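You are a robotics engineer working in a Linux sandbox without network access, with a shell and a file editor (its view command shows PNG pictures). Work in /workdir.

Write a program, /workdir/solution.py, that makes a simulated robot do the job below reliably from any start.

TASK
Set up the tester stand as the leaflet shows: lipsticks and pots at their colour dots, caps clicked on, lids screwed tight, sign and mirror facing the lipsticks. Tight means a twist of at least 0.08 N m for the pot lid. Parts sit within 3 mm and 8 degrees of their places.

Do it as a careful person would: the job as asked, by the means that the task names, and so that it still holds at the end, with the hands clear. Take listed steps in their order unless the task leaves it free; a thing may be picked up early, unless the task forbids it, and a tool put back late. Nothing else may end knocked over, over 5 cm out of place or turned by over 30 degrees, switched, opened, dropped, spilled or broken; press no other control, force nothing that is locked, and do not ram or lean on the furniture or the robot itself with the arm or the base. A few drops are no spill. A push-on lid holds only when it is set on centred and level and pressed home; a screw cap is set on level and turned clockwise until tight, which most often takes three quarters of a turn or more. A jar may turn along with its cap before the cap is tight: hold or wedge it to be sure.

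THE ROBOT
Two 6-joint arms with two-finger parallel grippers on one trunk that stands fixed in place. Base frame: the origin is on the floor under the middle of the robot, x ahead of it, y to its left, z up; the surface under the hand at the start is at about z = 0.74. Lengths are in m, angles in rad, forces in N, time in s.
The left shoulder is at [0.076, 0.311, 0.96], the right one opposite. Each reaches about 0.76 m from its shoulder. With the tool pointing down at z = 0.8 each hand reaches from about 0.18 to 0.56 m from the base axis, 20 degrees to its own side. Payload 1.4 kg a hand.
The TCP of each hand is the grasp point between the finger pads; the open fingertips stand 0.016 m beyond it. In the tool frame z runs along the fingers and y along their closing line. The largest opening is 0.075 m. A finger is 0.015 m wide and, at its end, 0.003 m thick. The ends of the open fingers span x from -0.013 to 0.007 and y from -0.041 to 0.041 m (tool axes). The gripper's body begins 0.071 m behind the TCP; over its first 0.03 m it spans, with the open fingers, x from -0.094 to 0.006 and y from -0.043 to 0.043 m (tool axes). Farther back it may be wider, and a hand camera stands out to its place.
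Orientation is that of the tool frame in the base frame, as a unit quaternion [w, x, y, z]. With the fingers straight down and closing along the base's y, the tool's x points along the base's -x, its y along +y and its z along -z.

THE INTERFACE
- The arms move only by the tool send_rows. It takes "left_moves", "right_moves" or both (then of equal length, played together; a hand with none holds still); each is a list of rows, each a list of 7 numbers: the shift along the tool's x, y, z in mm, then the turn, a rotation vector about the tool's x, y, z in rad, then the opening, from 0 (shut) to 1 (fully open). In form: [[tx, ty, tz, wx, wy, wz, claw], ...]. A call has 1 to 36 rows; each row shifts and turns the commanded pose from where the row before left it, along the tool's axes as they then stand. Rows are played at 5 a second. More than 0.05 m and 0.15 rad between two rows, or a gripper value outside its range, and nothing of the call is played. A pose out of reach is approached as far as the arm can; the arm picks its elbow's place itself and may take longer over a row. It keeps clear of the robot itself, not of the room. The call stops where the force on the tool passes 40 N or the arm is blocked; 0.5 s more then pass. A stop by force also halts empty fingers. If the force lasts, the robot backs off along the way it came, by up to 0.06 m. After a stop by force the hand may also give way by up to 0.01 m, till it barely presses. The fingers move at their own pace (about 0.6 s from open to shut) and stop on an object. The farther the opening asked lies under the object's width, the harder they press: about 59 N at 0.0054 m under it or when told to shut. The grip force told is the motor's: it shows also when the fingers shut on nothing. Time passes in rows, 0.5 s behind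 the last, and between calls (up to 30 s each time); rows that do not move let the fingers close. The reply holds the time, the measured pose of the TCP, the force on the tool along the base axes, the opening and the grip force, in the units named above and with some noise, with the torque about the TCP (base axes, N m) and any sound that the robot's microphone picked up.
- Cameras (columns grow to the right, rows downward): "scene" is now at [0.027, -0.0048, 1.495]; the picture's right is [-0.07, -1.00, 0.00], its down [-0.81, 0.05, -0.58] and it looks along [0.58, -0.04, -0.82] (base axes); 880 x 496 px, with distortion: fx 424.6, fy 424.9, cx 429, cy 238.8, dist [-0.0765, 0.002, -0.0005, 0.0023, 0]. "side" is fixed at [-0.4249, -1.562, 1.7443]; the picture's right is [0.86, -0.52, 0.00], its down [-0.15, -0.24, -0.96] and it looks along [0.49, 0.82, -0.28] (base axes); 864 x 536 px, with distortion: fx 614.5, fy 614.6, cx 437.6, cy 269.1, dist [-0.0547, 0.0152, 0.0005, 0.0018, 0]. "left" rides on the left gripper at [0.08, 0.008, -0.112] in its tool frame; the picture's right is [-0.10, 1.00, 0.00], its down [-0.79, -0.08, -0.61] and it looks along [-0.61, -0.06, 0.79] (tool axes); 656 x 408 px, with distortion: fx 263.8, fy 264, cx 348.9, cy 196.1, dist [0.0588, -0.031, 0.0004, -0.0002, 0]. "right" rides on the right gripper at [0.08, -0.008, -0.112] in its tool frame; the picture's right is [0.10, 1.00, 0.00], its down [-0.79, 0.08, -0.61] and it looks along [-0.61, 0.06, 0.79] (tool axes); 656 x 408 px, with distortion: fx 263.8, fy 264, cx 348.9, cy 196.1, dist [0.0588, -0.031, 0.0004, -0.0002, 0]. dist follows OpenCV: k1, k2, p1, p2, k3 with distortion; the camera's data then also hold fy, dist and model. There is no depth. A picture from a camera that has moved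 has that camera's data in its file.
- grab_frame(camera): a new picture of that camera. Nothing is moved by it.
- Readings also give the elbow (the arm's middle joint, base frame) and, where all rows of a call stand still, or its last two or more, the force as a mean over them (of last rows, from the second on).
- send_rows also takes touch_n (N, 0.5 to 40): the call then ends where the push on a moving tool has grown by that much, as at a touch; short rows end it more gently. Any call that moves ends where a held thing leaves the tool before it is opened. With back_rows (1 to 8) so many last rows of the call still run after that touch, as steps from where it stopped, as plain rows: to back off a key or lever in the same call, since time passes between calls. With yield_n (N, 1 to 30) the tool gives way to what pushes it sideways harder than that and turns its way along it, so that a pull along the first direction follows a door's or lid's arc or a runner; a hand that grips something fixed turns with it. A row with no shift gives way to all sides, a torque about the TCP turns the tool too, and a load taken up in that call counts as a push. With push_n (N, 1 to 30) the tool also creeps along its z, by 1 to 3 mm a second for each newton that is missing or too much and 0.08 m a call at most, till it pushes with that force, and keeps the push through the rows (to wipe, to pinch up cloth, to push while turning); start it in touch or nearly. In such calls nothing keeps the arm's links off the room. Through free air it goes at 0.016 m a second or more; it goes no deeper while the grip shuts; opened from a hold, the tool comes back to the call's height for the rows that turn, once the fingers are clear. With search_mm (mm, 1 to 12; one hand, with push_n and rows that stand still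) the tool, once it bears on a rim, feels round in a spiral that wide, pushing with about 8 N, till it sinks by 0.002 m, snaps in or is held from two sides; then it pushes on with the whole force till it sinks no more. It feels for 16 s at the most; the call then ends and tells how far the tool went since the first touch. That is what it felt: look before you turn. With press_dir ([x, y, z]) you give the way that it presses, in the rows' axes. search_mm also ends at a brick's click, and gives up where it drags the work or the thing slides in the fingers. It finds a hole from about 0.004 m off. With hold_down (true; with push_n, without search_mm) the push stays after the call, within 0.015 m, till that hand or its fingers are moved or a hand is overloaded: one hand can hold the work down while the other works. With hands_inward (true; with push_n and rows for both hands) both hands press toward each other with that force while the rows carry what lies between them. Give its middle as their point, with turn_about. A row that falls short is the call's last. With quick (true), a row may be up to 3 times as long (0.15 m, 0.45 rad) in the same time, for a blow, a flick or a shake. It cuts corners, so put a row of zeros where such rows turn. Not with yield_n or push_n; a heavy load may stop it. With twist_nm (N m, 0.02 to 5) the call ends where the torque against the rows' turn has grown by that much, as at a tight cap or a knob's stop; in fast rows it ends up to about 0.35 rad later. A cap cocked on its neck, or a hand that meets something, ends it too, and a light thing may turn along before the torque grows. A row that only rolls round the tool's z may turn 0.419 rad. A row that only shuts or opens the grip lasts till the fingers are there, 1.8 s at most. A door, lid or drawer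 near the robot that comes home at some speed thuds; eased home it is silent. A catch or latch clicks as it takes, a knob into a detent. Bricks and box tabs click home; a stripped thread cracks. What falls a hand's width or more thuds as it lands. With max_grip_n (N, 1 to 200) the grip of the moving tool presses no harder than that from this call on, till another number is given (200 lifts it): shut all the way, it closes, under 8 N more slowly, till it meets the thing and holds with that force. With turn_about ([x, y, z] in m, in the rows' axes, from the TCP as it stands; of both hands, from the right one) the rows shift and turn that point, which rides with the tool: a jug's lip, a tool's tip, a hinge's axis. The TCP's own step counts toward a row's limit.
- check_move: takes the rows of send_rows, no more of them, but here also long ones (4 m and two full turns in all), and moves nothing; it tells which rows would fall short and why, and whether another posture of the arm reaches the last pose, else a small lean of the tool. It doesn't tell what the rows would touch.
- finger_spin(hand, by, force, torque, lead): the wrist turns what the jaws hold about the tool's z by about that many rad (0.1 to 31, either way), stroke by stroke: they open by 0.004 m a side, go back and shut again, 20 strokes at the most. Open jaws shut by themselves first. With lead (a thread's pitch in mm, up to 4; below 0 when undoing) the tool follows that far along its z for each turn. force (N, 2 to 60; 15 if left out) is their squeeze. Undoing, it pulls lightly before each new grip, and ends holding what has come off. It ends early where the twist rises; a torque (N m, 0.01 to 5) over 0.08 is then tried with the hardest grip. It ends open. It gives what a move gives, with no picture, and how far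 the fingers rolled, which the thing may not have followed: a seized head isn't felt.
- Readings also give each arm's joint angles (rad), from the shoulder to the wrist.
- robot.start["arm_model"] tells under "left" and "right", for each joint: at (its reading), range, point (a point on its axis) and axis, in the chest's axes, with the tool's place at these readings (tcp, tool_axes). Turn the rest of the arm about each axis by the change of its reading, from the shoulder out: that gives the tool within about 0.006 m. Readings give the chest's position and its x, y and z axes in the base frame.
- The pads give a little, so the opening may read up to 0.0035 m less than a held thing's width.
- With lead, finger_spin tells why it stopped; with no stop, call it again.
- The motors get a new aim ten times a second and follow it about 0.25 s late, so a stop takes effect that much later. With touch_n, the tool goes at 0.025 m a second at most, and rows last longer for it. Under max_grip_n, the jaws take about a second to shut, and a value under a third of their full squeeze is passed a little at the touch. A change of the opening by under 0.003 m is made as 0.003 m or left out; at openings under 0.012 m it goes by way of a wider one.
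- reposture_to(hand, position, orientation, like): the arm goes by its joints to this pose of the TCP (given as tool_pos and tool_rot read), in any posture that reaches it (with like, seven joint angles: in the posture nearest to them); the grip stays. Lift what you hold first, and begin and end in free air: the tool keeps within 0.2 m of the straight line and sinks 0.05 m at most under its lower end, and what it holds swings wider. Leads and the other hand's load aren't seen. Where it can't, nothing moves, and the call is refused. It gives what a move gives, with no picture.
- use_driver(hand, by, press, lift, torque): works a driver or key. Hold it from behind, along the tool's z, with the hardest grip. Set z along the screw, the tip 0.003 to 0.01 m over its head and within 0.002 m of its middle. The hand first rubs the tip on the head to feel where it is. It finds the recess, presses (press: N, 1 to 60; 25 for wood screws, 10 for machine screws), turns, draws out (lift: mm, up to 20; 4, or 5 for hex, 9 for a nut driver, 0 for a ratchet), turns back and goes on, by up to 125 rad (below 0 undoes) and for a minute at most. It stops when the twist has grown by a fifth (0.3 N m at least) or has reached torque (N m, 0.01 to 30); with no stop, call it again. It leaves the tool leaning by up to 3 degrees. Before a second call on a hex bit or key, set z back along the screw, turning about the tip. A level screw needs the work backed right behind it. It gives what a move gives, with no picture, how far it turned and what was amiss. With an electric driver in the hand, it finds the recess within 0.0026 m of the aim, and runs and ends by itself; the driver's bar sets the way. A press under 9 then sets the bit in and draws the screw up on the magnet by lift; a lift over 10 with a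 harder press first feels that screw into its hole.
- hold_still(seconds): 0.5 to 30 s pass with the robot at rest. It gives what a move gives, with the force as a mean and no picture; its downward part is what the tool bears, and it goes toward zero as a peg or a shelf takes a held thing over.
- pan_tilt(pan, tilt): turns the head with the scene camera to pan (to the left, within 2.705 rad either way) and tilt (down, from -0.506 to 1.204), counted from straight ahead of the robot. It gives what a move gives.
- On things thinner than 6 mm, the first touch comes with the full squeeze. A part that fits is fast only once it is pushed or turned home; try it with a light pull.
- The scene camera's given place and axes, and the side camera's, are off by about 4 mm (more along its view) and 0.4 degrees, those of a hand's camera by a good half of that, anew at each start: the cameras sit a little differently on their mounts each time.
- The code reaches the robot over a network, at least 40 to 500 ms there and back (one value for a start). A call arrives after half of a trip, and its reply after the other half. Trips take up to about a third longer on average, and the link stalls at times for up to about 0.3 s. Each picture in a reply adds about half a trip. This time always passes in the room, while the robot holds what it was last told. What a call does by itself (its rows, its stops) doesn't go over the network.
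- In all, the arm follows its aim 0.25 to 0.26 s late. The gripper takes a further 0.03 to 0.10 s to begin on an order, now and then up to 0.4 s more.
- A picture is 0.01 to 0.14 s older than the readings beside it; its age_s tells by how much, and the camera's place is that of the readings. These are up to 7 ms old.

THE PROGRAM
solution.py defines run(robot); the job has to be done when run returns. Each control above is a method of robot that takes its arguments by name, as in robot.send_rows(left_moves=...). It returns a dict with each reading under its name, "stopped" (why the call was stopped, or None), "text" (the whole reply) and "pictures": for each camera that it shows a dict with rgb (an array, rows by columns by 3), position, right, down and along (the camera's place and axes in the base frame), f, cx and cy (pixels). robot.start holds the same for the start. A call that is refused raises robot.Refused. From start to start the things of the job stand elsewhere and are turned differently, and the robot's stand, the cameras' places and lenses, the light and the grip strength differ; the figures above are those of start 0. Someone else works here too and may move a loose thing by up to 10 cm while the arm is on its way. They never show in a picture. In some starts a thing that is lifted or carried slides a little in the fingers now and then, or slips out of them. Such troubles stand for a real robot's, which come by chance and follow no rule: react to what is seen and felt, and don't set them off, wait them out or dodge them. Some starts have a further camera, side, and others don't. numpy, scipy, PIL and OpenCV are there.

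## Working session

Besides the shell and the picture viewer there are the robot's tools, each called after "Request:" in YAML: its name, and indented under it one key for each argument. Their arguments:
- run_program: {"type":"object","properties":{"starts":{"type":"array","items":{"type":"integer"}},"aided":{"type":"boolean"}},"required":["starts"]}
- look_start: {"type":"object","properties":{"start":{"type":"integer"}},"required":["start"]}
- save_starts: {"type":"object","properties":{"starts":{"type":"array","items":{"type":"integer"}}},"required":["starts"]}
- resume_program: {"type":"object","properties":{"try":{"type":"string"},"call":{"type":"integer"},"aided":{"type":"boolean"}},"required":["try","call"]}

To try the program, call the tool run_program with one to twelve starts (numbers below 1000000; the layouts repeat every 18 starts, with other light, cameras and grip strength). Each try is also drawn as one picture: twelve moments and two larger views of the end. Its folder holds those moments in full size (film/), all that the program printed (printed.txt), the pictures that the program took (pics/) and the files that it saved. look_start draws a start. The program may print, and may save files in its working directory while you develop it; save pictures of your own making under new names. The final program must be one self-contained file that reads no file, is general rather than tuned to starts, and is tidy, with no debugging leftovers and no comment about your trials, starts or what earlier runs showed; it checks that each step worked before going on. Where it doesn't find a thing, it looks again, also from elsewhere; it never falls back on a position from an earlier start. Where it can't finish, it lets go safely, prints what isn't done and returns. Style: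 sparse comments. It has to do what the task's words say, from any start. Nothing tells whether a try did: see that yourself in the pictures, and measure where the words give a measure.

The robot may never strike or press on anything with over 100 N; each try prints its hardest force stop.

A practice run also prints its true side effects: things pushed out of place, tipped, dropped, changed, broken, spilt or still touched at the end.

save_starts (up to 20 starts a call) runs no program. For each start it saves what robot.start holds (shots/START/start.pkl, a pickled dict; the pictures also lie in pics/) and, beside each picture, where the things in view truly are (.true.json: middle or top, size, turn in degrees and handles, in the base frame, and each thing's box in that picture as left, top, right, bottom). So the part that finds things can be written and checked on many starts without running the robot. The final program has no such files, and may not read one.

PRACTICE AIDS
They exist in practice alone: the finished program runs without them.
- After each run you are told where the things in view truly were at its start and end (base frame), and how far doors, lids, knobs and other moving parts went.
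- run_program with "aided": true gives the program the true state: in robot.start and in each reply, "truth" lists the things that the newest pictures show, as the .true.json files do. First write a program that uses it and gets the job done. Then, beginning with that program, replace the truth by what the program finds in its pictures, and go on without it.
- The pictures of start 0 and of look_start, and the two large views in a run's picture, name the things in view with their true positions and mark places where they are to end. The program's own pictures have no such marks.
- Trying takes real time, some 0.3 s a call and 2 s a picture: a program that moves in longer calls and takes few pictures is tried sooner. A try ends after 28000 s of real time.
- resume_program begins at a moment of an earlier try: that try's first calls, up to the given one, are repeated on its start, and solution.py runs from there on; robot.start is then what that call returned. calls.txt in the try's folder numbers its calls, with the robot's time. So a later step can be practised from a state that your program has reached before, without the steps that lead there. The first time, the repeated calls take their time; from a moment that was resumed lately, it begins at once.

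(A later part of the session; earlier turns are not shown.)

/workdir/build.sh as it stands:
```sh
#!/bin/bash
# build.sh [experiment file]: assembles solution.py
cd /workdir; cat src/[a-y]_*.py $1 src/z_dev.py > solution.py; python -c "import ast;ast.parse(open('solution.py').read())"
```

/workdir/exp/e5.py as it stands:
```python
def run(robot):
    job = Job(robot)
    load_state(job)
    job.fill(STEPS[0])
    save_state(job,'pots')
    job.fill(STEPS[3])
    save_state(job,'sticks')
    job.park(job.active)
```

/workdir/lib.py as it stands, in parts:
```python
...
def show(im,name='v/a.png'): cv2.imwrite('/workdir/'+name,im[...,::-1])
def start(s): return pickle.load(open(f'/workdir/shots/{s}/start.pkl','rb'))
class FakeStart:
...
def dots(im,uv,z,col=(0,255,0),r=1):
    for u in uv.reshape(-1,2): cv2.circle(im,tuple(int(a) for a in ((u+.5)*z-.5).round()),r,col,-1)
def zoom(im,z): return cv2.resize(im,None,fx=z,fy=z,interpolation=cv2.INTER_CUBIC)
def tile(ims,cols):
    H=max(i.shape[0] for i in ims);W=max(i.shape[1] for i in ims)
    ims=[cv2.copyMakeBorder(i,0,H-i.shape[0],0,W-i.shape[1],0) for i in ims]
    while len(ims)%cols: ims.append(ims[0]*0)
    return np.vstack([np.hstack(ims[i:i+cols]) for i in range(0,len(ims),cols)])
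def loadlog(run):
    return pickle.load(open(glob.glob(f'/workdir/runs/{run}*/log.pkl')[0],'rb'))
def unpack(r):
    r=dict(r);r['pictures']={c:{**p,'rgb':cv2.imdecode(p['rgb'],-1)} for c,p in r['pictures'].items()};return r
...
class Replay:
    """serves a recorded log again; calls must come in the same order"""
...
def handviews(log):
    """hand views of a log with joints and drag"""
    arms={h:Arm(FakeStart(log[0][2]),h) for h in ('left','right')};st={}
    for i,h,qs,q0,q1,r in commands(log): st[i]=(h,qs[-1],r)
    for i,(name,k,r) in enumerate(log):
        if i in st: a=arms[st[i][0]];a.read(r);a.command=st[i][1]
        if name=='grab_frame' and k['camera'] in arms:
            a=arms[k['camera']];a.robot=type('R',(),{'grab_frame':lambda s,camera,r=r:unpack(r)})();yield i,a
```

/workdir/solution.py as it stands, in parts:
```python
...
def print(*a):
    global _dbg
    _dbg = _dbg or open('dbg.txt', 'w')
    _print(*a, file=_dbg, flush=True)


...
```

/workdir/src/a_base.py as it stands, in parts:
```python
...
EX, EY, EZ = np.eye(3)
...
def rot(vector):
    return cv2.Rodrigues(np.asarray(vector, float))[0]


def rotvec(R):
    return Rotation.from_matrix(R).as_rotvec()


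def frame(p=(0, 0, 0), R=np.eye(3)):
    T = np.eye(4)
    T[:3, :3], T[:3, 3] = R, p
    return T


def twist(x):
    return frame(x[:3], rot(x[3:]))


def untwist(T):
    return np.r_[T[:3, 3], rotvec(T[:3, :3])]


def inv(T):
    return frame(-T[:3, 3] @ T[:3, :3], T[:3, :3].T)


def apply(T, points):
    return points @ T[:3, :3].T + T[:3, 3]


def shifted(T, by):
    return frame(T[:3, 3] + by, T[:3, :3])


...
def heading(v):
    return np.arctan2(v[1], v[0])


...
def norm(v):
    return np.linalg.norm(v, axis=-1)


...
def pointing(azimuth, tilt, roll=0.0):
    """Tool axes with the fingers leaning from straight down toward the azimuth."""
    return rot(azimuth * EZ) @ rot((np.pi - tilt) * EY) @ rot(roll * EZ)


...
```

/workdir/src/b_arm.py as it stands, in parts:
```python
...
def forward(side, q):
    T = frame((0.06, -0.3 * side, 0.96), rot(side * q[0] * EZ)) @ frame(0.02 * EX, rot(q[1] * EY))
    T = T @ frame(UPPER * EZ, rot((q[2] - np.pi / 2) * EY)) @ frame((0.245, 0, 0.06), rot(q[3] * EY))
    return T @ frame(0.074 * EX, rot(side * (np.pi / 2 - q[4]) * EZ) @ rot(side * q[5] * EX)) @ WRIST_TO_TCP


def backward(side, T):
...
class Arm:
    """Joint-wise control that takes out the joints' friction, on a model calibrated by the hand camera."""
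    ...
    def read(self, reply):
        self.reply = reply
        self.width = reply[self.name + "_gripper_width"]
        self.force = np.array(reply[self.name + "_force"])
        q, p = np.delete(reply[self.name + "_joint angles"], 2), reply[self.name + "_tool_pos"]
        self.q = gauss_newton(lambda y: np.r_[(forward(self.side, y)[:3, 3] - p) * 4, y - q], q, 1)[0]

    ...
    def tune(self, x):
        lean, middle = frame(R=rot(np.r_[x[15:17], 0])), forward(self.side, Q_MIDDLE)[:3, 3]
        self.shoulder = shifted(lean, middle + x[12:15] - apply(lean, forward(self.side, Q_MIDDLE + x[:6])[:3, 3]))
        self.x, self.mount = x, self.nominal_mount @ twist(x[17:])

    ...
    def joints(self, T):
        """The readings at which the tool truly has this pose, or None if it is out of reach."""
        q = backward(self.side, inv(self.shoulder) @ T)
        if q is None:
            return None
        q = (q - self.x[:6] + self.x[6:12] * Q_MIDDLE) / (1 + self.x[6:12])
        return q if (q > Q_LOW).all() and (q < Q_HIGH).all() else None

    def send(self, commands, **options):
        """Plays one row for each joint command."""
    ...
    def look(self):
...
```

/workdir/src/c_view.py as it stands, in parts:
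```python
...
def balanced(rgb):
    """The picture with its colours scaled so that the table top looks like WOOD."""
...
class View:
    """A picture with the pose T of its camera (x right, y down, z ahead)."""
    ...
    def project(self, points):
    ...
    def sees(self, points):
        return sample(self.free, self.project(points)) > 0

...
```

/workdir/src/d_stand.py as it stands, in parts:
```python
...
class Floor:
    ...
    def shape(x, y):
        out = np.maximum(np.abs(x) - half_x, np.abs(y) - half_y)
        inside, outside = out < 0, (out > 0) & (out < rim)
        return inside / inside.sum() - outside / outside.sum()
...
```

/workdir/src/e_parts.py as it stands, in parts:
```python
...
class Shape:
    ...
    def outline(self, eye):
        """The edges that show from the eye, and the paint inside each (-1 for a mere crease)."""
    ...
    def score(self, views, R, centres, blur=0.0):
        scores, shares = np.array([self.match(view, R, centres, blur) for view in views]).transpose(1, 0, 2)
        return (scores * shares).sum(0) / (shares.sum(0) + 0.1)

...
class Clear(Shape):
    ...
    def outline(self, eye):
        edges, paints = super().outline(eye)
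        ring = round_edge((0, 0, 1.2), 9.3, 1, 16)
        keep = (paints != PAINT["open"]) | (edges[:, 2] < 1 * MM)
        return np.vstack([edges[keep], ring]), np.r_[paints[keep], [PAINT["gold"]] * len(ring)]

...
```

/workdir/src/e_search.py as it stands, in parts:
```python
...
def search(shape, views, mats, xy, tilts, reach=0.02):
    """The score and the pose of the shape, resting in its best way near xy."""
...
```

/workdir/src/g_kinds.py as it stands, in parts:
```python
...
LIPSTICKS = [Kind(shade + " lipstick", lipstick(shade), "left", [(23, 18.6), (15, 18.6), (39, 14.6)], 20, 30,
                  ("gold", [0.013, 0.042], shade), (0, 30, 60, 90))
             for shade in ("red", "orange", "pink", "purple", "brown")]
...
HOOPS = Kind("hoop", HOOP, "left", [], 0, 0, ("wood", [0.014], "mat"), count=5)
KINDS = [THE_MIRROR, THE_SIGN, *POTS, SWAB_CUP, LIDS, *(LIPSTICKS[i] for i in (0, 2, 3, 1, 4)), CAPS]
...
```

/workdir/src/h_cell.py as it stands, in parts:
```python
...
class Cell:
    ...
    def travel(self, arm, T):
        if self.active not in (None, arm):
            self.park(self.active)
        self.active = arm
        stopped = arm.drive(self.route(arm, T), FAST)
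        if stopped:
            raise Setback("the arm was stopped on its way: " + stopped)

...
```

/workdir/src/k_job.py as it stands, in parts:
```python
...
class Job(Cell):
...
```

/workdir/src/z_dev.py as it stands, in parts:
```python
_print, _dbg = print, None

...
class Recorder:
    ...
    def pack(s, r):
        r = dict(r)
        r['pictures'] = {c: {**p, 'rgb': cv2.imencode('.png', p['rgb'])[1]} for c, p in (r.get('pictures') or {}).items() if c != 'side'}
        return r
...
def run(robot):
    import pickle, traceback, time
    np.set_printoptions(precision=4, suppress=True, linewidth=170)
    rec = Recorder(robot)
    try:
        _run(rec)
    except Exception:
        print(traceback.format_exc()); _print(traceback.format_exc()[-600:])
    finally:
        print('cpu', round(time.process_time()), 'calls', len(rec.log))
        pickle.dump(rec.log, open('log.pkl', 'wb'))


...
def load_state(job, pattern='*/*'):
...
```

```bash
cd /workdir; grep -v '^  ' runs/012_start0/dbg.txt
```

```text
LOADED /workdir/runs/011_start0/ready.state 0.02094811162965395
===== green pot call 0 191.2
spot green pot 0.62 0.62 [1. 1. 0.]
take green pot 0.83 True lean 0.0 skew 0.0 0.05 0.023
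sharpen 0.67 0.49 [-1.2758 -0.2025  0.0291]
sharpen 0.59 0.4 [ 0.2755 -0.3     0.0612]
miss [ 0.4 -1.7 -0.8 -0.4 -1.7  0.9]
width 0.0354 27.0
hold 0.6 0.4 [-0.3 -0.  -0.3  0.   7.  -0.2] foot [-0.1185 -0.0392 -0.2908]
hold 0.63 0.48 [  0.8  -0.1   0.    0.1 -19.7  -0.2] foot [ 0.2184 -0.0631  0.0475]
stand 0.76 [ 0.7 -1.6 -0.1 -0.   0.2  2.3]
off [  4.4   5.5  22.5   9.7 -16.4  10.4]
hold 0.69 0.47 [  0.   -0.1   0.3  -0.1 -10.1  -0. ] foot [-0.303  -0.0887  0.2566]
stand 0.77 [-0.3  0.3 -0.8 -0.9 -0.4  1.5]
off [-0.2  2.6  3.1 11.2 -9.3  1. ]
hold 0.63 0.48 [-0.1 -0.1  0.3 -0.1 -3.6 -0. ] foot [-0.2472 -0.1151  0.2518]
stand 0.72 [-0.1  0.1 -1.3 -0.6 -0.1 -1.3]
off [ -1.3   2.3  -0.3   9.5 -11.1  -1.1]
force [-0.5 -1.3  6.1]
hold 0.56 0.47 [ 0.3 -0.1  0.1 -0.  30.4 -0.1] foot [ 1.3193 -0.0651  0.0592]
stand 0.73 [ 0.2 -0.  -1.  -0.7 -0.2  0.1]
off [-2.4 -1.1  3.   3.3 29.4  0.7]
hold 0.64 0.47 [ -0.4   0.   -0.    0.1 -26.6   0.1] foot [-1.285   0.0324  0.0134]
stand 0.75 [-0.1 -0.3 -1.5 -1.5 -0.5 -3.2]
off [ -2.4  -0.2  -0.   -7.8 -12.1   1.2]
force [3.6 6.8 2.3]
hold 0.69 0.46 [ 0.3  0.  -0.2 -0.1 -5.7  0.2] foot [ 0.0752  0.0368 -0.1602]
stand 0.76 [-0.3  1.3 -0.8  0.3 -0.3  2.6]
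off [  0.9  -2.7   4.7  -4.8 -11.    0.8]
hold 0.63 0.47 [ 0.2  0.  -0.1 -0.1 33.1  0.2] foot [ 1.313   0.0423 -0.109 ]
stand 0.74 [ 0.6 -1.  -1.2 -0.  -0.2 -2.7]
off [ -1.   -3.3  -0.7 -12.9  31.8   4.9]
force [2.7 5.  6.7]
hold 0.69 0.49 [ -0.5  -0.    0.3  -0.1 -31.5   0.1] foot [-1.5099 -0.0363  0.3151]
stand 0.76 [ 0.   0.2 -0.5 -0.6  0.   4.2]
off [  0.2   0.6  -3.5  -3.  -17.4  -0.9]
hold 0.51 0.42 [ 0.2  0.  -0.1 -0.1  5.1  0.1] foot [ 0.3425  0.0426 -0.0511]
stand 0.71 [ 0.5 -0.4 -0.7 -0.7 -1.2 -0.8]
off [-0.2 -0.8 -6.6  5.8 -0.5 -2.5]
force [-5.5 -5.9 -0.8]
stand 0.79 [ 0.2  0.8 -0.6 -0.7 -0.4 -3.5]
seated 0.59 [   0.1    0.1   -1.1   -7.2    4.9 3140.2]
===== yellow pot call 33 225.9
spot yellow pot 0.51 0.51 [0. 0. 0.]
take yellow pot 0.71 True lean 0.0 skew 0.0 0.05 0.023
sharpen 0.56 0.38 [ 0.207  -1.158   0.0156]
sharpen 0.49 0.33 [-0.2687 -0.4461 -0.0543]
miss [ 1.4 -1.5  0.8  0.7  1.6  6.2]
miss [ 1.2 -1.1  0.1 -2.1  1.   2.8]
width 0.0352 26.7
hold 0.69 0.31 [ -0.3  -0.1  -0.    0.  -28.2  -0.1] foot [-1.2446 -0.055  -0.0259]
hold 0.56 0.21 [ 0.  -0.1 -0.  -0.1 -3.9 -0. ] foot [-0.0962 -0.0535 -0.0448]
stand 0.71 [-4.   0.4  2.5  0.5  2.   4.9]
off [-3.5 -1.6 16.9 -0.7 -0.9  8.9]
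hold 0.57 0.21 [ 0.   0.   0.1 -0.1 -0.8 -0. ] foot [0.0031 0.0117 0.1072]
stand 0.76 [ 2.  -0.8 -0.7 -1.8 -0.2 -5.5]
off [-0.8  0.8  4.1 -4.6  3.6  4.7]
hold 0.53 0.21 [ -0.2  -0.    0.   -0.  -12.4   0. ] foot [-0.6369 -0.0355  0.0195]
stand 0.73 [-0.2 -0.1 -0.2 -0.8  0.8  1.8]
off [  0.8   0.9  -5.5  -2.1 -12.2   3.1]
force [-0.3 -0.6  1.5]
stand 0.77 [ 1.1 -0.3 -0.9 -1.9 -0.4 -1.8]
seated 0.44 [  -0.3   -0.    -1.4   -1.1   -5.1 1562.9]
===== blue pot call 55 252.0
spot blue pot 0.56 0.55 [0. 0. 0.]
take blue pot 0.61 True lean 0.0 skew 0.0 0.05 0.023
sharpen 0.45 0.43 [-0.2119 -0.2061 -0.0084]
sharpen 0.37 0.36 [ 0.2121 -0.4007 -0.0209]
miss [ 1.2  0.5  1.2  2.1  2.8 -9.5]
width 0.0354 28.8
hold 0.34 0.29 [-0.6  0.   0.   0.1 -8.9 -0. ] foot [-0.8533  0.0116  0.0471]
hold 0.43 0.23 [-0.6  0.  -0.2 -0.  22.   0.1] foot [ 0.1159  0.0366 -0.2286]
stand 0.77 [ 0.8  1.2 -0.1 -2.  -1.3  1.6]
off [-4.9 -0.4 18.8  5.  28.8  3.8]
hold 0.49 0.26 [-0.2  0.1 -0.1  0.1  8.9  0.3] foot [ 0.1444  0.0961 -0.0816]
stand 0.72 [-1.   0.2 -0.3 -1.6  0.1 -0. ]
off [ 0.1 -0.1  4.5  2.5 12.1 -5.9]
hold 0.54 0.24 [ -0.7   0.    0.1   0.1 -24.7  -0.1] foot [-1.5252  0.0406  0.1322]
stand 0.71 [-0.1  0.1 -0.7 -1.3 -0.9  1.4]
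off [  3.1   0.3  -9.7   3.2 -21.5 -11.5]
force [ 0.8 -0.3  1.8]
stand 0.77 [ 0.1 -0.4 -1.4 -2.6  0.3 -2.3]
seated 0.53 [  -0.2   -0.1   -0.4   -1.7   -1.5 1564.1]
STATE pots call 76 275.5
===== red lipstick call 76 275.5
spot red lipstick 0.55 0.57 [12. -3.  0.]
take red lipstick 0.72 True lean 5.0 skew 0.0 0.033 0.023
sharpen 0.27 0.16 [-1.0721  0.6493 -0.0047]
Traceback (most recent call last):
<run_path>.Setback: the red lipstick is not where it was

cpu 5 calls 83
```

```bash
cd /workdir; cat >> src/z_dev.py <<'E'


_fit_shape, _fits = fit_shape, []


def fit_shape(shape, view, T, *a, **k):
    import pickle, inspect
    out = _fit_shape(shape, view, T, *a, **k)
    name = [x.name for x in KINDS + [HOOPS] if x.shape is shape][0]
    with open('fits.pkl', 'ab') as f:
        pickle.dump(dict(who=inspect.stack(0)[1].function, name=name, T0=T, T=out[0], call=_rec[0] and len(_rec[0].log) - 1,
                         view={k: v for k, v in view.__dict__.items() if k not in ('rgb', 'free')}, free=cv2.imencode('.png', view.free)[1]), f)
    return out
E
sed -i 's/^    rec = Recorder(robot)$/    rec = _rec[0] = Recorder(robot)/; s/^_print, _dbg = print, None/_print, _dbg, _rec = print, None, [None]/' src/z_dev.py
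cat >> lib.py <<'E'
def loadfits(run):
    d=glob.glob(f'/workdir/runs/{run}*')[0];log=pickle.load(open(d+'/log.pkl','rb'));out=[]
    with open(d+'/fits.pkl','rb') as f:
        while True:
            try: x=pickle.load(f)
            except EOFError: break
            i=x['call']
            while not(log[i][0]=='grab_frame'): i-=1
            x['pic']=list(log[i][2]['pictures'].values())[0]['rgb'];x['shape']=[k for k in KINDS+[HOOPS] if k.name==x['name']][0].shape;out.append(x)
    return out
def fitview(x):
    v=View.__new__(View);v.__dict__.update(x['view']);v.rgb=balanced(cv2.imdecode(x['pic'],-1));v.free=cv2.imdecode(x['free'],-1);return v
def overlay(v,shape,Ts,z=3,half=60,label='',at=None):
    c=v.project(apply(Ts[-1],shape.middle)) if at is None else at;x0,y0=(np.clip(c,half,np.array(v.rgb.shape[1::-1])-half)-half).astype(int)
    im=zoom(v.rgb[y0:y0+2*half,x0:x0+2*half],z)
    for T,col in zip(Ts[::-1],((0,255,0),(255,0,255))):
        e=shape.outline(apply(inv(T),v.T[:3,3]))[0];P=apply(T,e[:,:3]);P=P[v.sees(P)] if len(P) else P
        dots(im,v.project(P)-(x0,y0),z,col,1)
    cv2.putText(im,label,(3,14),0,.5,(0,255,255),1);return im
E
cat > ov.py <<'E'
from lib import *
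F=loadfits(sys.argv[1]);a,b=int(sys.argv[2]),int(sys.argv[3]);half=int(sys.argv[4]) if len(sys.argv)>4 else 64
show(tile([overlay(fitview(x),x['shape'],[x['T']],160/half,half,f"{x['call']} {x['who']}") for x in F if a<=x['call']<=b][:20],5))
E
cat > pv.py <<'E'
from lib import *
log=loadlog(sys.argv[1]);ims=[]
for a in sys.argv[2:]:
    lo,hi=(map(int,a.split('-')) if '-' in a else (int(a),int(a)))
    for i in range(lo,min(hi+1,len(log))):
        if log[i][0]=='grab_frame':
            im=cv2.imdecode(list(log[i][2]['pictures'].values())[0]['rgb'],-1);cv2.putText(im,str(i),(5,20),0,.7,(0,255,255),2);ims.append(im)
show(tile(ims,2 if len(ims)<5 else 3))
E
python pv.py 012_start0 9-16 77-82
```

```text
(no output)
```

View /workdir/v/a.png

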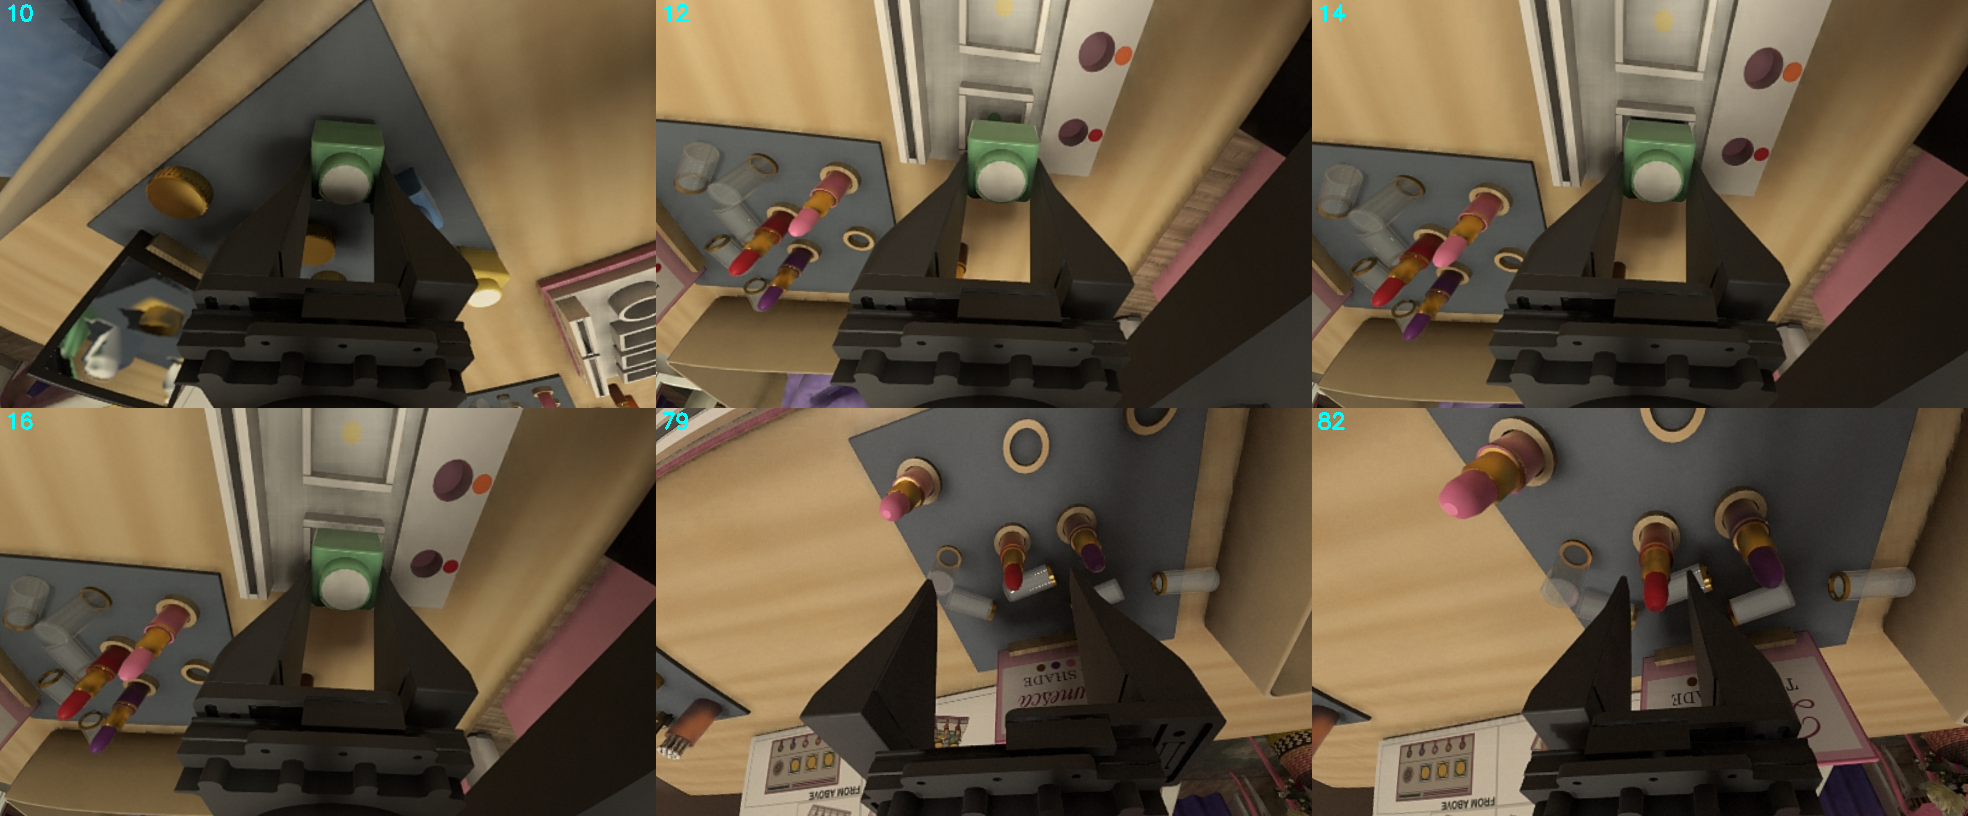

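```bash
cd /workdir; cat > rp.py <<'E'
import sys,os,glob,shutil,runpy
from lib import Replay,loadlog
log=loadlog(sys.argv[1]);os.makedirs('runs/999_replay',exist_ok=True);os.chdir('runs/999_replay')
for f in glob.glob('*'): os.remove(f)
g=runpy.run_path('/workdir/solution.py');g['run'](Replay(log))
E
./build.sh exp/e5.py; python rp.py 012_start0 | tail -1; tail -n 12 runs/999_replay/dbg.txt | head -4; cat > t.py <<'E'
from lib import *
F=loadfits('999');x=F[-1];v=fitview(x)
print(x['T0'],x['T'],v.T,v.tool)
show(tile([overlay(v,x['shape'],[x['T0'],x['T']],5,64)]+[overlay(fitview(x),x['shape'],[x['T']],5,64) for x in (F[2],F[4],F[5],F[-4],F[-3])],3))
E
python t.py
```

```text
    ~~~~~~~~^^^^^^^^^^
  File "/workdir/solution.py", line 1721, in fill
    self.place(part, seat, plan)
    ~~~~~~~~~~^^^^^^^^^^^^^^^^^^
[[1.    0.    0.    0.539]
 [0.    1.    0.    0.161]
 [0.    0.    1.    0.746]
 [0.    0.    0.    1.   ]] [[ 1.     -0.     -0.0003  0.5379]
 [-0.      1.     -0.0006  0.1617]
 [ 0.0003  0.0006  1.      0.746 ]
 [ 0.      0.      0.      1.    ]] [[ 0.2666  0.7008  0.6616  0.4501]
 [ 0.9637 -0.2038 -0.1724  0.1865]
 [ 0.014   0.6836 -0.7297  0.8981]
 [ 0.      0.      0.      1.    ]] [[-0.9808  0.1735  0.0888  0.5367]
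 [ 0.1728  0.9848 -0.0147  0.1617]
 [-0.09    0.0009 -0.9959  0.7979]
 [ 0.      0.      0.      1.    ]]
```

View /workdir/v/a.png

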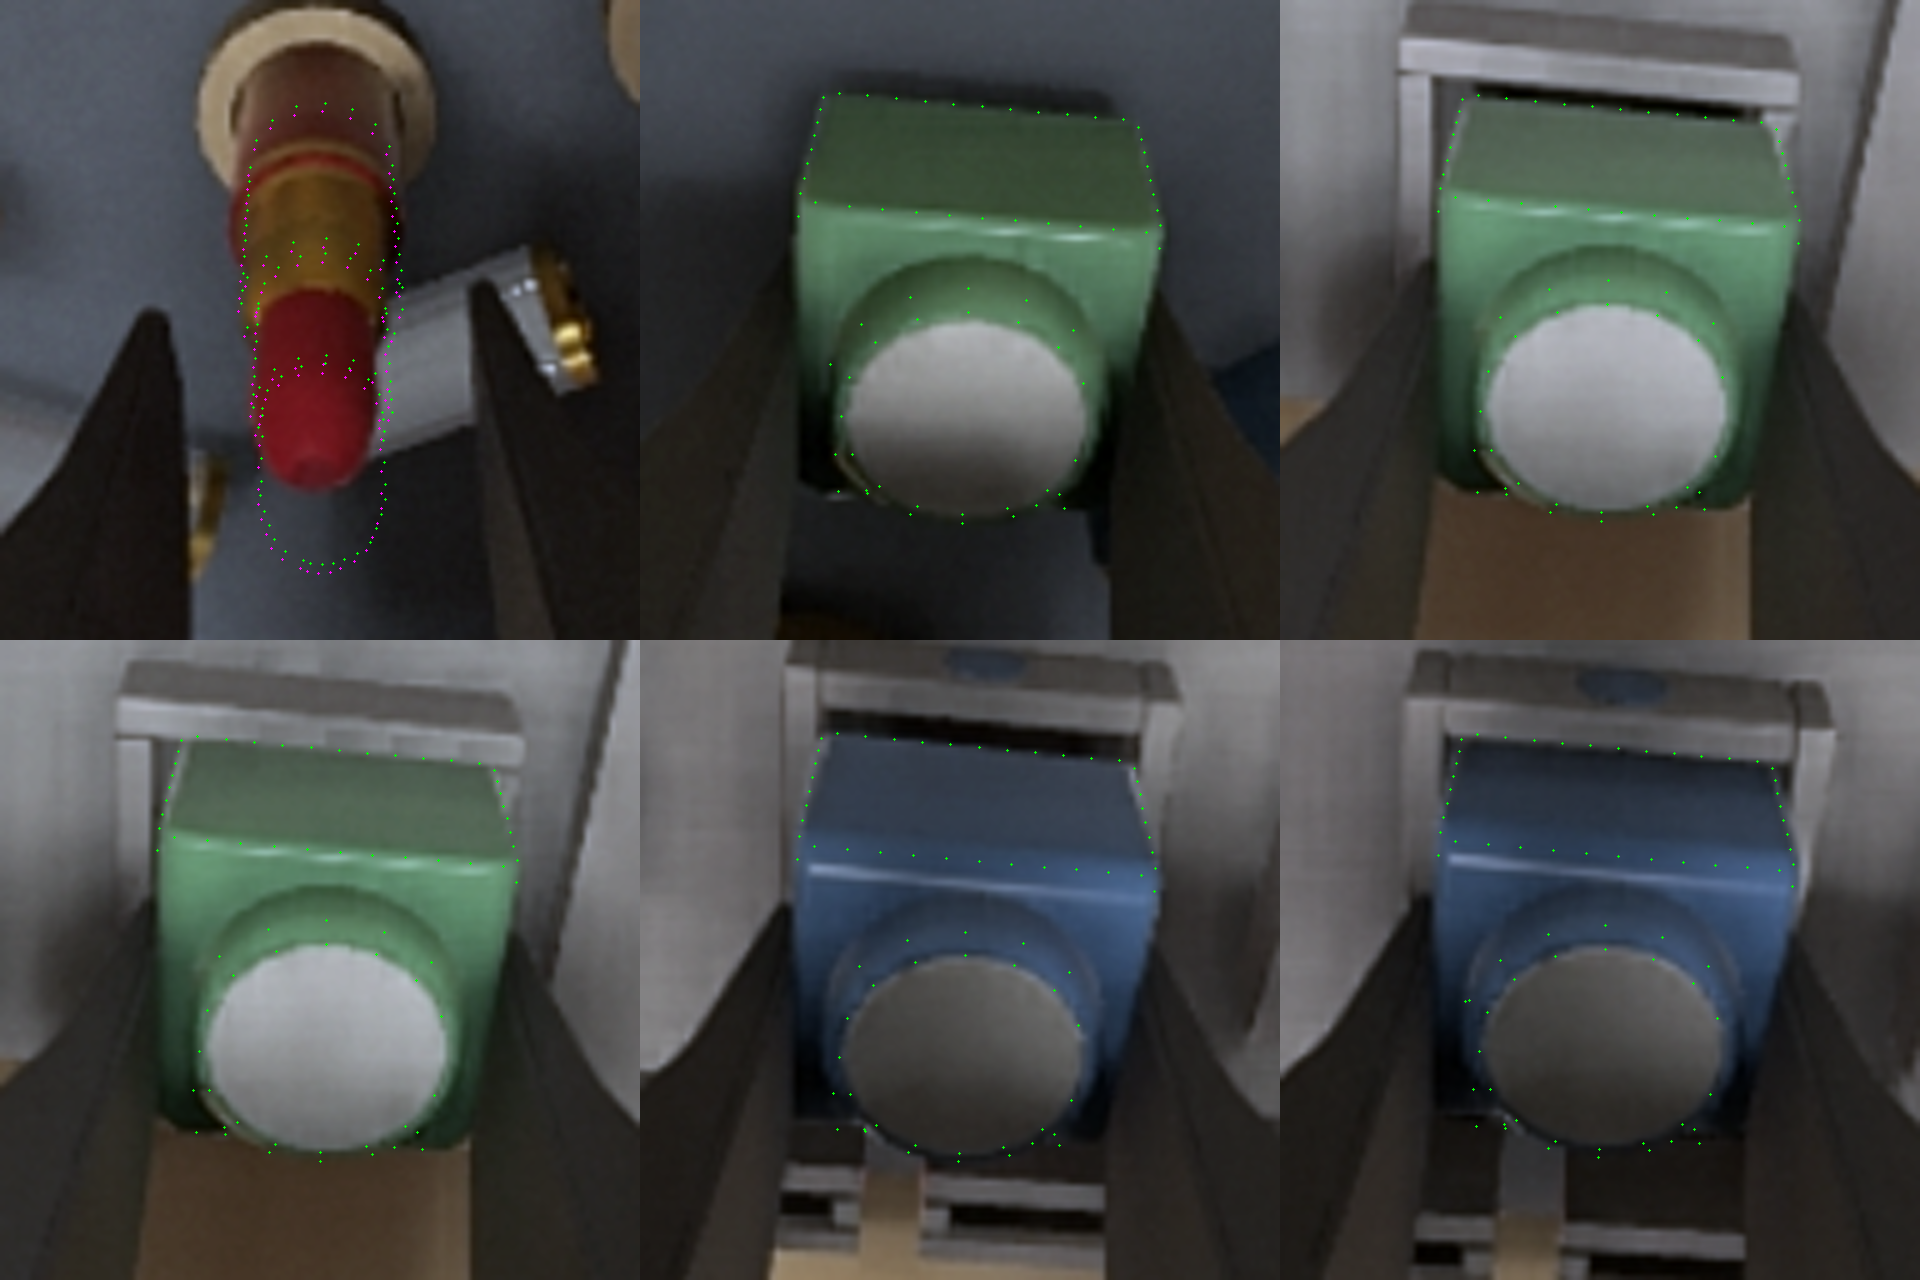

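```bash
cd /workdir; cat > t.py <<'E'
from lib import *
log=loadlog('012')
for i in range(75,83):
    n,k,r=log[i];print(i,n,r.get('clock'),r.get('left_tool_pos'),r.get('left_joint angles'),len(k.get('left_moves',[])),[ (p['position'],p.get('age_s')) for p in r['pictures'].values()])
print(log[78][2]['text']);print(log[79][2]['text']);print(log[79][2].keys())
E
python t.py
```

```text
75 send_rows 275.5 [0.2414, 0.5337, 0.9724] [-0.874, 0.145, 0.0, 1.686, 1.19, 1.604, -0.122] 0 []
76 grab_frame None None None 0 [(array([ 0.2739, -0.0921,  0.9513]), 0.045)]
77 send_rows 280.6 [0.2415, 0.5337, 0.9724] [-0.874, 0.145, 0.0, 1.686, 1.19, 1.602, -0.122] 0 []
78 send_rows 284.8 [0.5246, 0.157, 0.8469] [0.295, 1.241, 0.0, 0.396, 1.456, 1.578, 0.07] 18 []
79 grab_frame None None None 0 [(array([0.4415, 0.1841, 0.9528]), 0.047)]
80 send_rows 287.4 [0.5383, 0.1581, 0.825] [0.291, 1.169, 0.0, 0.62, 1.239, 1.599, 0.07] 6 []
81 send_rows 289.2 [0.5395, 0.1603, 0.7987] [0.286, 1.182, 0.0, 0.698, 1.148, 1.595, 0.07] 6 []
82 grab_frame None None None 0 [(array([0.4511, 0.186 , 0.9005]), 0.045)]
clock: 284.8
left_tool_pos: [0.5246, 0.157, 0.8469]
left_tool_rot: [0.025, 0.112, 0.993, -0.001]
left_force: [-4.8, 1.9, -0.4]
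left_wrist_torque: [0.0, -0.01, -0.04]
left_gripper_width: 0.075
left_gripper_force: 0.0
left_joint angles: [0.295, 1.241, 0.0, 0.396, 1.456, 1.578, 0.07]
left_elbow: [0.3179, 0.2213, 1.046]
right_tool_pos: [0.2427, -0.5082, 0.9715]
right_tool_rot: [0.019, 0.395, 0.918, -0.03]
right_force: [3.2, -1.9, 1.6]
right_wrist_torque: [-0.06, 0.0, -0.03]
right_gripper_width: 0.0454
right_gripper_force: 0.1
right_joint angles: [-0.824, 0.131, 0.0, 1.712, 1.239, 1.611, -0.012]
right_elbow: [0.0971, -0.3401, 1.2221]
left joints allow a turn about the tool's z of: [2.094, -1.92]
chest position: [-0.0001, 0.0001, 0.9599]
chest axes: [[1.0, 0.0, -0.0001], [0.0, 1.0, 0.0], [0.0001, 0.0, 1.0]]
head pan, tilt: [-0.082, 1.0]
taken
dict_keys(['stopped', 'text', 'taken', 'pictures'])
```

```bash
cd /workdir; cat > t.py <<'E'
from lib import *
log=loadlog('012');d=pickle.load(open('runs/011_start0/ready.state','rb'))
a=Arm(FakeStart(log[0][2]),'left');a.tune(d['arms']['left']['x']);print(a.x*1e3)
ims=[]
for i in (79,82):
    a.read(log[i-1][2]);a.command=a.q;a.robot=type('R',(),{'grab_frame':lambda s,camera,r=log[i][2]:unpack(r)})();v=a.look()
    sh=LIPSTICKS[0].shape
    ims.append(overlay(v,sh,[frame((.539,.161,.746)),frame((.528,.164,.746))],6,64))
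    for x in np.arange(.522,.545,.002): print(i,round(x,3),sh.score([v],np.eye(3),np.array([[x,y,.78] for y in (.161,.162,.163,.164,.165,.166)])).round(2))
show(tile(ims,2))
E
python t.py
```

```text
[ -9.4286  14.4449  -6.0501  29.0879 -27.3907  36.491    1.1017   4.4097  -0.5897  -5.517   -5.8249   0.2886  -2.6121   1.1279  -0.5854   7.1119 -17.6497   1.454
  -2.8631   3.0411  -4.1908   4.2057   1.8862]
79 0.522 [0.1  0.09 0.13 0.15 0.13 0.11]
79 0.524 [0.15 0.19 0.23 0.25 0.21 0.16]
79 0.526 [0.23 0.26 0.25 0.26 0.29 0.24]
79 0.528 [0.27 0.27 0.3  0.33 0.31 0.26]
79 0.53 [0.29 0.33 0.36 0.33 0.34 0.28]
79 0.532 [0.3  0.38 0.38 0.36 0.32 0.26]
79 0.534 [0.38 0.39 0.41 0.37 0.32 0.3 ]
79 0.536 [0.38 0.46 0.44 0.36 0.35 0.28]
79 0.538 [0.45 0.52 0.4  0.36 0.29 0.24]
79 0.54 [0.47 0.48 0.38 0.31 0.25 0.22]
79 0.542 [0.36 0.31 0.26 0.23 0.17 0.16]
79 0.544 [0.23 0.23 0.18 0.16 0.16 0.16]
82 0.522 [0.14 0.22 0.24 0.28 0.37 0.38]
82 0.524 [0.2  0.23 0.26 0.29 0.36 0.41]
82 0.526 [0.21 0.25 0.26 0.35 0.43 0.44]
82 0.528 [0.16 0.22 0.31 0.39 0.48 0.36]
82 0.53 [0.16 0.23 0.29 0.39 0.4  0.3 ]
82 0.532 [0.14 0.19 0.26 0.28 0.23 0.21]
82 0.534 [0.14 0.22 0.26 0.19 0.16 0.13]
82 0.536 [0.18 0.21 0.21 0.16 0.12 0.12]
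82 0.538 [0.17 0.16 0.15 0.11 0.11 0.11]
82 0.54 [0.13 0.14 0.11 0.08 0.07 0.06]
82 0.542 [0.09 0.1  0.06 0.07 0.07 0.06]
82 0.544 [0.08 0.09 0.07 0.06 0.05 0.05]
```

View /workdir/v/a.png

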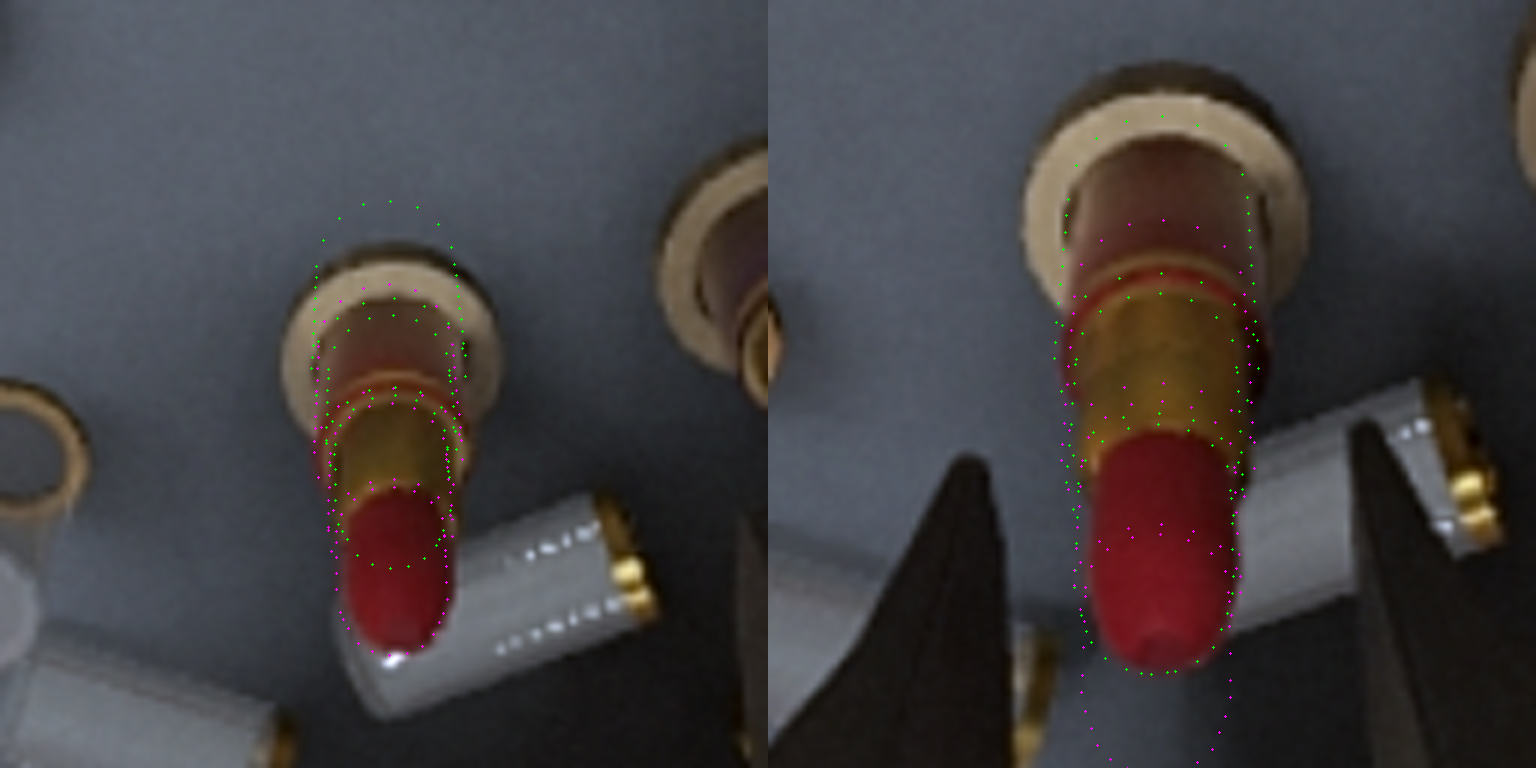

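```bash
cd /workdir; cat > t.py <<'E'
from lib import *
log=loadlog('012');d=pickle.load(open('runs/011_start0/ready.state','rb'))
a=Arm(FakeStart(log[0][2]),'left');a.tune(d['arms']['left']['x'])
for i in (79,82):
    a.read(log[i-1][2]);a.command=a.q;a.robot=type('R',(),{'grab_frame':lambda s,camera,r=log[i][2]:unpack(r)})();v=a.look()
    for k,xy in ((0,(.53,.165)),(2,(.47,.115)),(3,(.53,.215))):
        sc,T=search(LIPSTICKS[k].shape,[v],d['table']['mats'],np.array(xy),(0,));print(i,k,round(sc,2),(T[:2,3]-xy)*1e3)
for run in ('011_start0','012','011_start1'):
  log=loadlog(run);last=None
  for i,(n,k,r) in enumerate(log):
    if 'left_tool_pos' in r: last=r
    if n=='grab_frame' and k['camera']!='scene':
        h=k['camera'];p=r['pictures'][h];b=Arm(FakeStart(last),h)
        C=frame(p['position'],rot(rotvec(np.array([p['right'],p['down'],p['along']]).T)))
        print(run,i,h,(untwist(inv(forward(b.side,b.q)@b.nominal_mount)@C)*1e3).round(1),p['age_s']) if i>70 or run!='012' and i<30 else 0
E
python t.py
```

```text
79 0 0.56 [ 9. -3.]
79 2 0.51 [ 6. -5.]
79 3 0.49 [ 9. -1.]
82 0 0.55 [-3.  0.]
82 2 0.49 [-2.  0.]
82 3 0.48 [-1.  0.]
011_start0 8 left [0.3 0.1 1.  0.7 0.3 0.9] 0.045
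011_start0 10 left [ 0.2 -0.2  0.7 -0.6 -0.5  0.8] 0.049
011_start0 12 left [-0.  -0.4  0.1  0.7 -1.5  2.4] 0.044
011_start0 14 left [ 0.4 -0.1  0.9 -0.1  0.1 -2.4] 0.025
011_start0 16 left [ 1.1  0.2  0.2  3.4 -1.9  1. ] 0.042
011_start0 18 left [ 0.5 -0.5  0.8 -1.2 -1.7  1.6] 0.023
011_start0 20 left [ 0.3 -0.2  0.9  0.9 -0.4 -0.3] 0.021
011_start0 22 left [ 0.8 -0.2  0.8 -0.6 -0.9  1.2] 0.021
011_start0 24 left [-0.2 -0.1  0.9  1.   1.4 -1.7] 0.019
011_start0 26 left [ 1.3 -0.1  2.5 -5.2  1.3  3. ] 0.029
011_start0 28 left [ 0.5  0.1  0.8 -0.5 -0.1  0. ] 0.05
011_start0 72 left [ 0.3  0.1  1.   0.4 -1.4  0.7] 0.035
011_start0 82 left [ 0.3 -0.4  0.5 -0.4 -1.3  0.3] 0.034
011_start0 84 left [-0.3 -0.6  0.4  0.8 -2.5  3.6] 0.032
011_start0 86 left [ 0.4  0.1  0.9  0.2 -0.2 -1.4] 0.05
011_start0 89 right [ 1.1  0.3  0.9  0.3 -0.7  1.7] 0.039
011_start0 91 right [ 1.2 -0.3  0.1 -1.3 -2.2  2.3] 0.02
011_start0 93 right [ 0.2  0.4  1.1  0.5  0.8 -1.3] 0.048
011_start0 95 right [ 0.8  0.8  0.4  1.3 -0.1  1. ] 0.019
012 71 right [ 1.1 -0.   0.2  0.1 -0.5  1.5] 0.041
012 76 right [ 1.2  0.5 -0.3 -2.9 -0.2  1.3] 0.045
012 79 left [ 0.2 -2.6  0.5 23.8 -1.   0.2] 0.047
012 82 left [ 0.1 -0.   0.6  0.4 -0.6  0.2] 0.045
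011_start1 8 left [ 0.5  0.1  1.1 -0.1  0.3  0.7] 0.039
011_start1 10 left [ 0.5 -0.5  0.1 -0.1 -0.2  0.4] 0.028
011_start1 12 left [-0.4 -0.5  0.3  0.5 -1.8  3.3] 0.033
011_start1 14 left [ 0.7 -0.   0.8 -0.6  1.2 -2.1] 0.037
011_start1 16 left [ 1.   0.1  0.3  2.1 -2.1  0.2] 0.03
011_start1 18 left [ 0.5 -0.2  0.  -3.   0.2  4. ] 0.048
011_start1 20 left [ 1.  -0.3  0.7  0.5 -0.1  1.4] 0.034
011_start1 22 left [ 0.9 -0.4  0.7  1.3 -2.6  1.2] 0.039
011_start1 24 left [ 0.1 -0.2  1.  -0.3  2.4 -1.7] 0.045
011_start1 26 left [ 1.  -0.6  0.7 -2.  -2.   2.8] 0.051
011_start1 28 left [ 1.1  0.1  1.2 -0.   1.  -0.2] 0.056
011_start1 72 left [ 0.4 -0.1  0.9 -0.7  1.7 -1.9] 0.028
011_start1 75 right [ 1.2  0.9  0.7  0.3 -1.2 -0.2] 0.037
011_start1 77 right [ 1.5  0.  -0.2 -1.7 -2.3  3.8] 0.052
011_start1 79 right [ 0.   0.8  1.1 -0.  -0.3 -1.5] 0.037
011_start1 81 right [ 1.   0.5 -0.3  1.1 -0.5  0.2] 0.038
```

```bash
cd /workdir; cat > t.py <<'E'
from lib import *
log=loadlog('012');p=log[79][2]['pictures']['left'];print({k:v for k,v in p.items() if k!='rgb'})
# camera pose against readings at the start (at rest)
D={'left':[],'right':[]}
for s in range(18):
    st=start(s)
    for h in D:
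        b=Arm(FakeStart(st),h);p=st['pictures'][h]
        C=frame(p['position'],rot(rotvec(np.array([p['right'],p['down'],p['along']]).T)))
        D[h].append(untwist(inv(forward(b.side,b.q)@b.nominal_mount)@C)*1e3)
for h in D: print(h,np.mean(D[h],0),np.std(D[h],0))
D={'left':[],'right':[]};big=[]
for run in glob.glob('runs/0[01][089]_*')+glob.glob('runs/011*'):
  log=loadlog(run[5:]);last=None
  for i,(n,k,r) in enumerate(log):
    if 'left_tool_pos' in r: last=r
    if n=='grab_frame' and k['camera']!='scene':
        h=k['camera'];p=r['pictures'][h];b=Arm(FakeStart(last),h)
        C=frame(p['position'],rot(rotvec(np.array([p['right'],p['down'],p['along']]).T)))
        q=backward(b.side,C@inv(b.nominal_mount@twist(np.array([.5,0,.8,0,0,0])*1e-3)))
        raw=np.delete(last[h+'_joint angles'],2)
        if q is not None: D[h].append(np.r_[untwist(inv(forward(b.side,b.q)@b.nominal_mount)@C),q-raw]*1e3)
for h in D:
    d=np.array(D[h]);m=np.median(d,0);print(h,len(d),m.round(2),'\n',(1.48*np.median(abs(d-m),0)).round(2),'\n',np.sort(norm((d-m)[:,3:6]))[-12:].round(1))
E
python t.py
```

```text
{'position': array([0.4415, 0.1841, 0.9528]), 'right': array([0.3171, 0.9484, 0.0079]), 'down': array([ 0.7337, -0.2507,  0.6315]), 'along': array([ 0.6009, -0.1944, -0.7753]), 'f': 263.8, 'cx': 348.9, 'cy': 196.1, 'fy': 264.0, 'dist': array([ 0.0588, -0.031 ,  0.0004, -0.0002,  0.    ]), 'model': 'radial', 'age_s': 0.047}
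left [-0.2008 -0.2049  0.8102 -0.018   0.0036  0.3596] [0.5153 0.4452 0.2861 1.3883 0.8448 1.1782]
right [ 0.0534  0.3324  0.0518 -0.2204  0.1598  0.1943] [0.7153 0.4034 0.3431 1.2056 0.9824 0.7928]
left 261 [-0.07 -0.2   0.72  0.38 -0.49  0.48  1.35 -0.94  1.85 -0.97  0.3   0.38] 
 [0.77 0.45 0.44 1.61 2.19 2.14 1.99 4.16 6.56 4.07 1.57 3.51] 
 [ 6.9  7.   7.   7.2  7.2  7.2  7.3  7.3  7.5  7.9  8.6 11.3]
right 270 [ 0.2   0.3   0.08  0.28 -0.1   0.33 -0.69 -1.53 -0.29  2.15 -0.01 -0.43] 
 [1.03 0.52 0.51 1.5  1.91 2.16 2.6  3.67 5.22 3.64 1.35 3.77] 
 [ 6.1  6.1  6.4  6.8  6.9  8.4  9.1 10.8 11.  13.  16.6 20.7]
```

```bash
cd /workdir; cat > exp/e6.py <<'E'
def run(robot):
    job = Job(robot)
    load_state(job)
    rng=np.random.default_rng(1)
    for name,xy in (('right',(.345,-.02)),('left',(.29,0.0))):
      arm=job.arms[name]
      radial=heading(np.r_[xy,0]-(0.06,-.3*arm.side,0))
      T0=frame((*xy,.85),pointing(radial,0))
      job.travel(arm,T0)
      for step,rise,swing in ((.003,.012,.02),(.006,.016,.02),(.003,.012,.04),(.0015,.008,.02)):
        print(name,'step',step,rise,swing)
        for k in range(7):
            T=shifted(T0,rng.uniform(-.002,.002,3))
            goal,top=arm.joints(T),arm.joints(shifted(T,rise*EZ))
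            still=np.abs(goal-top)<rise*.7
            way=np.where(still,1,np.sign(goal-top)).astype(int)
            top=np.where(still,goal,top)
            lead=np.where(way>0,arm.lag[1],arm.lag[0]);back=np.where(way>0,arm.lag[0],arm.lag[1])
            a=top-still*swing+back;b=top+lead;c=goal+lead
            n=int(rise/step)
            cmds=[(arm.command+a)/2,a,a,a+(b-a)*.5,a+(b-a)*.8,a+(b-a)*.95]+[b+(c-b)*t for t in np.arange(0,n+1)/n]
            arm.send(cmds)
            print(((goal-top)*1e3).round(0) if k==0 else '', 'lag',((arm.command-arm.q)*1e3).round(1),'xyz',((forward(arm.side,arm.q)-forward(arm.side,goal))[:3,3]*1e3).round(1))
            e=goal-arm.q
            for j in range(6): arm.lag[int(way[j]>0),j]+=.6*e[j]
E
./build.sh exp/e6.py
```

```text
(no output)
```

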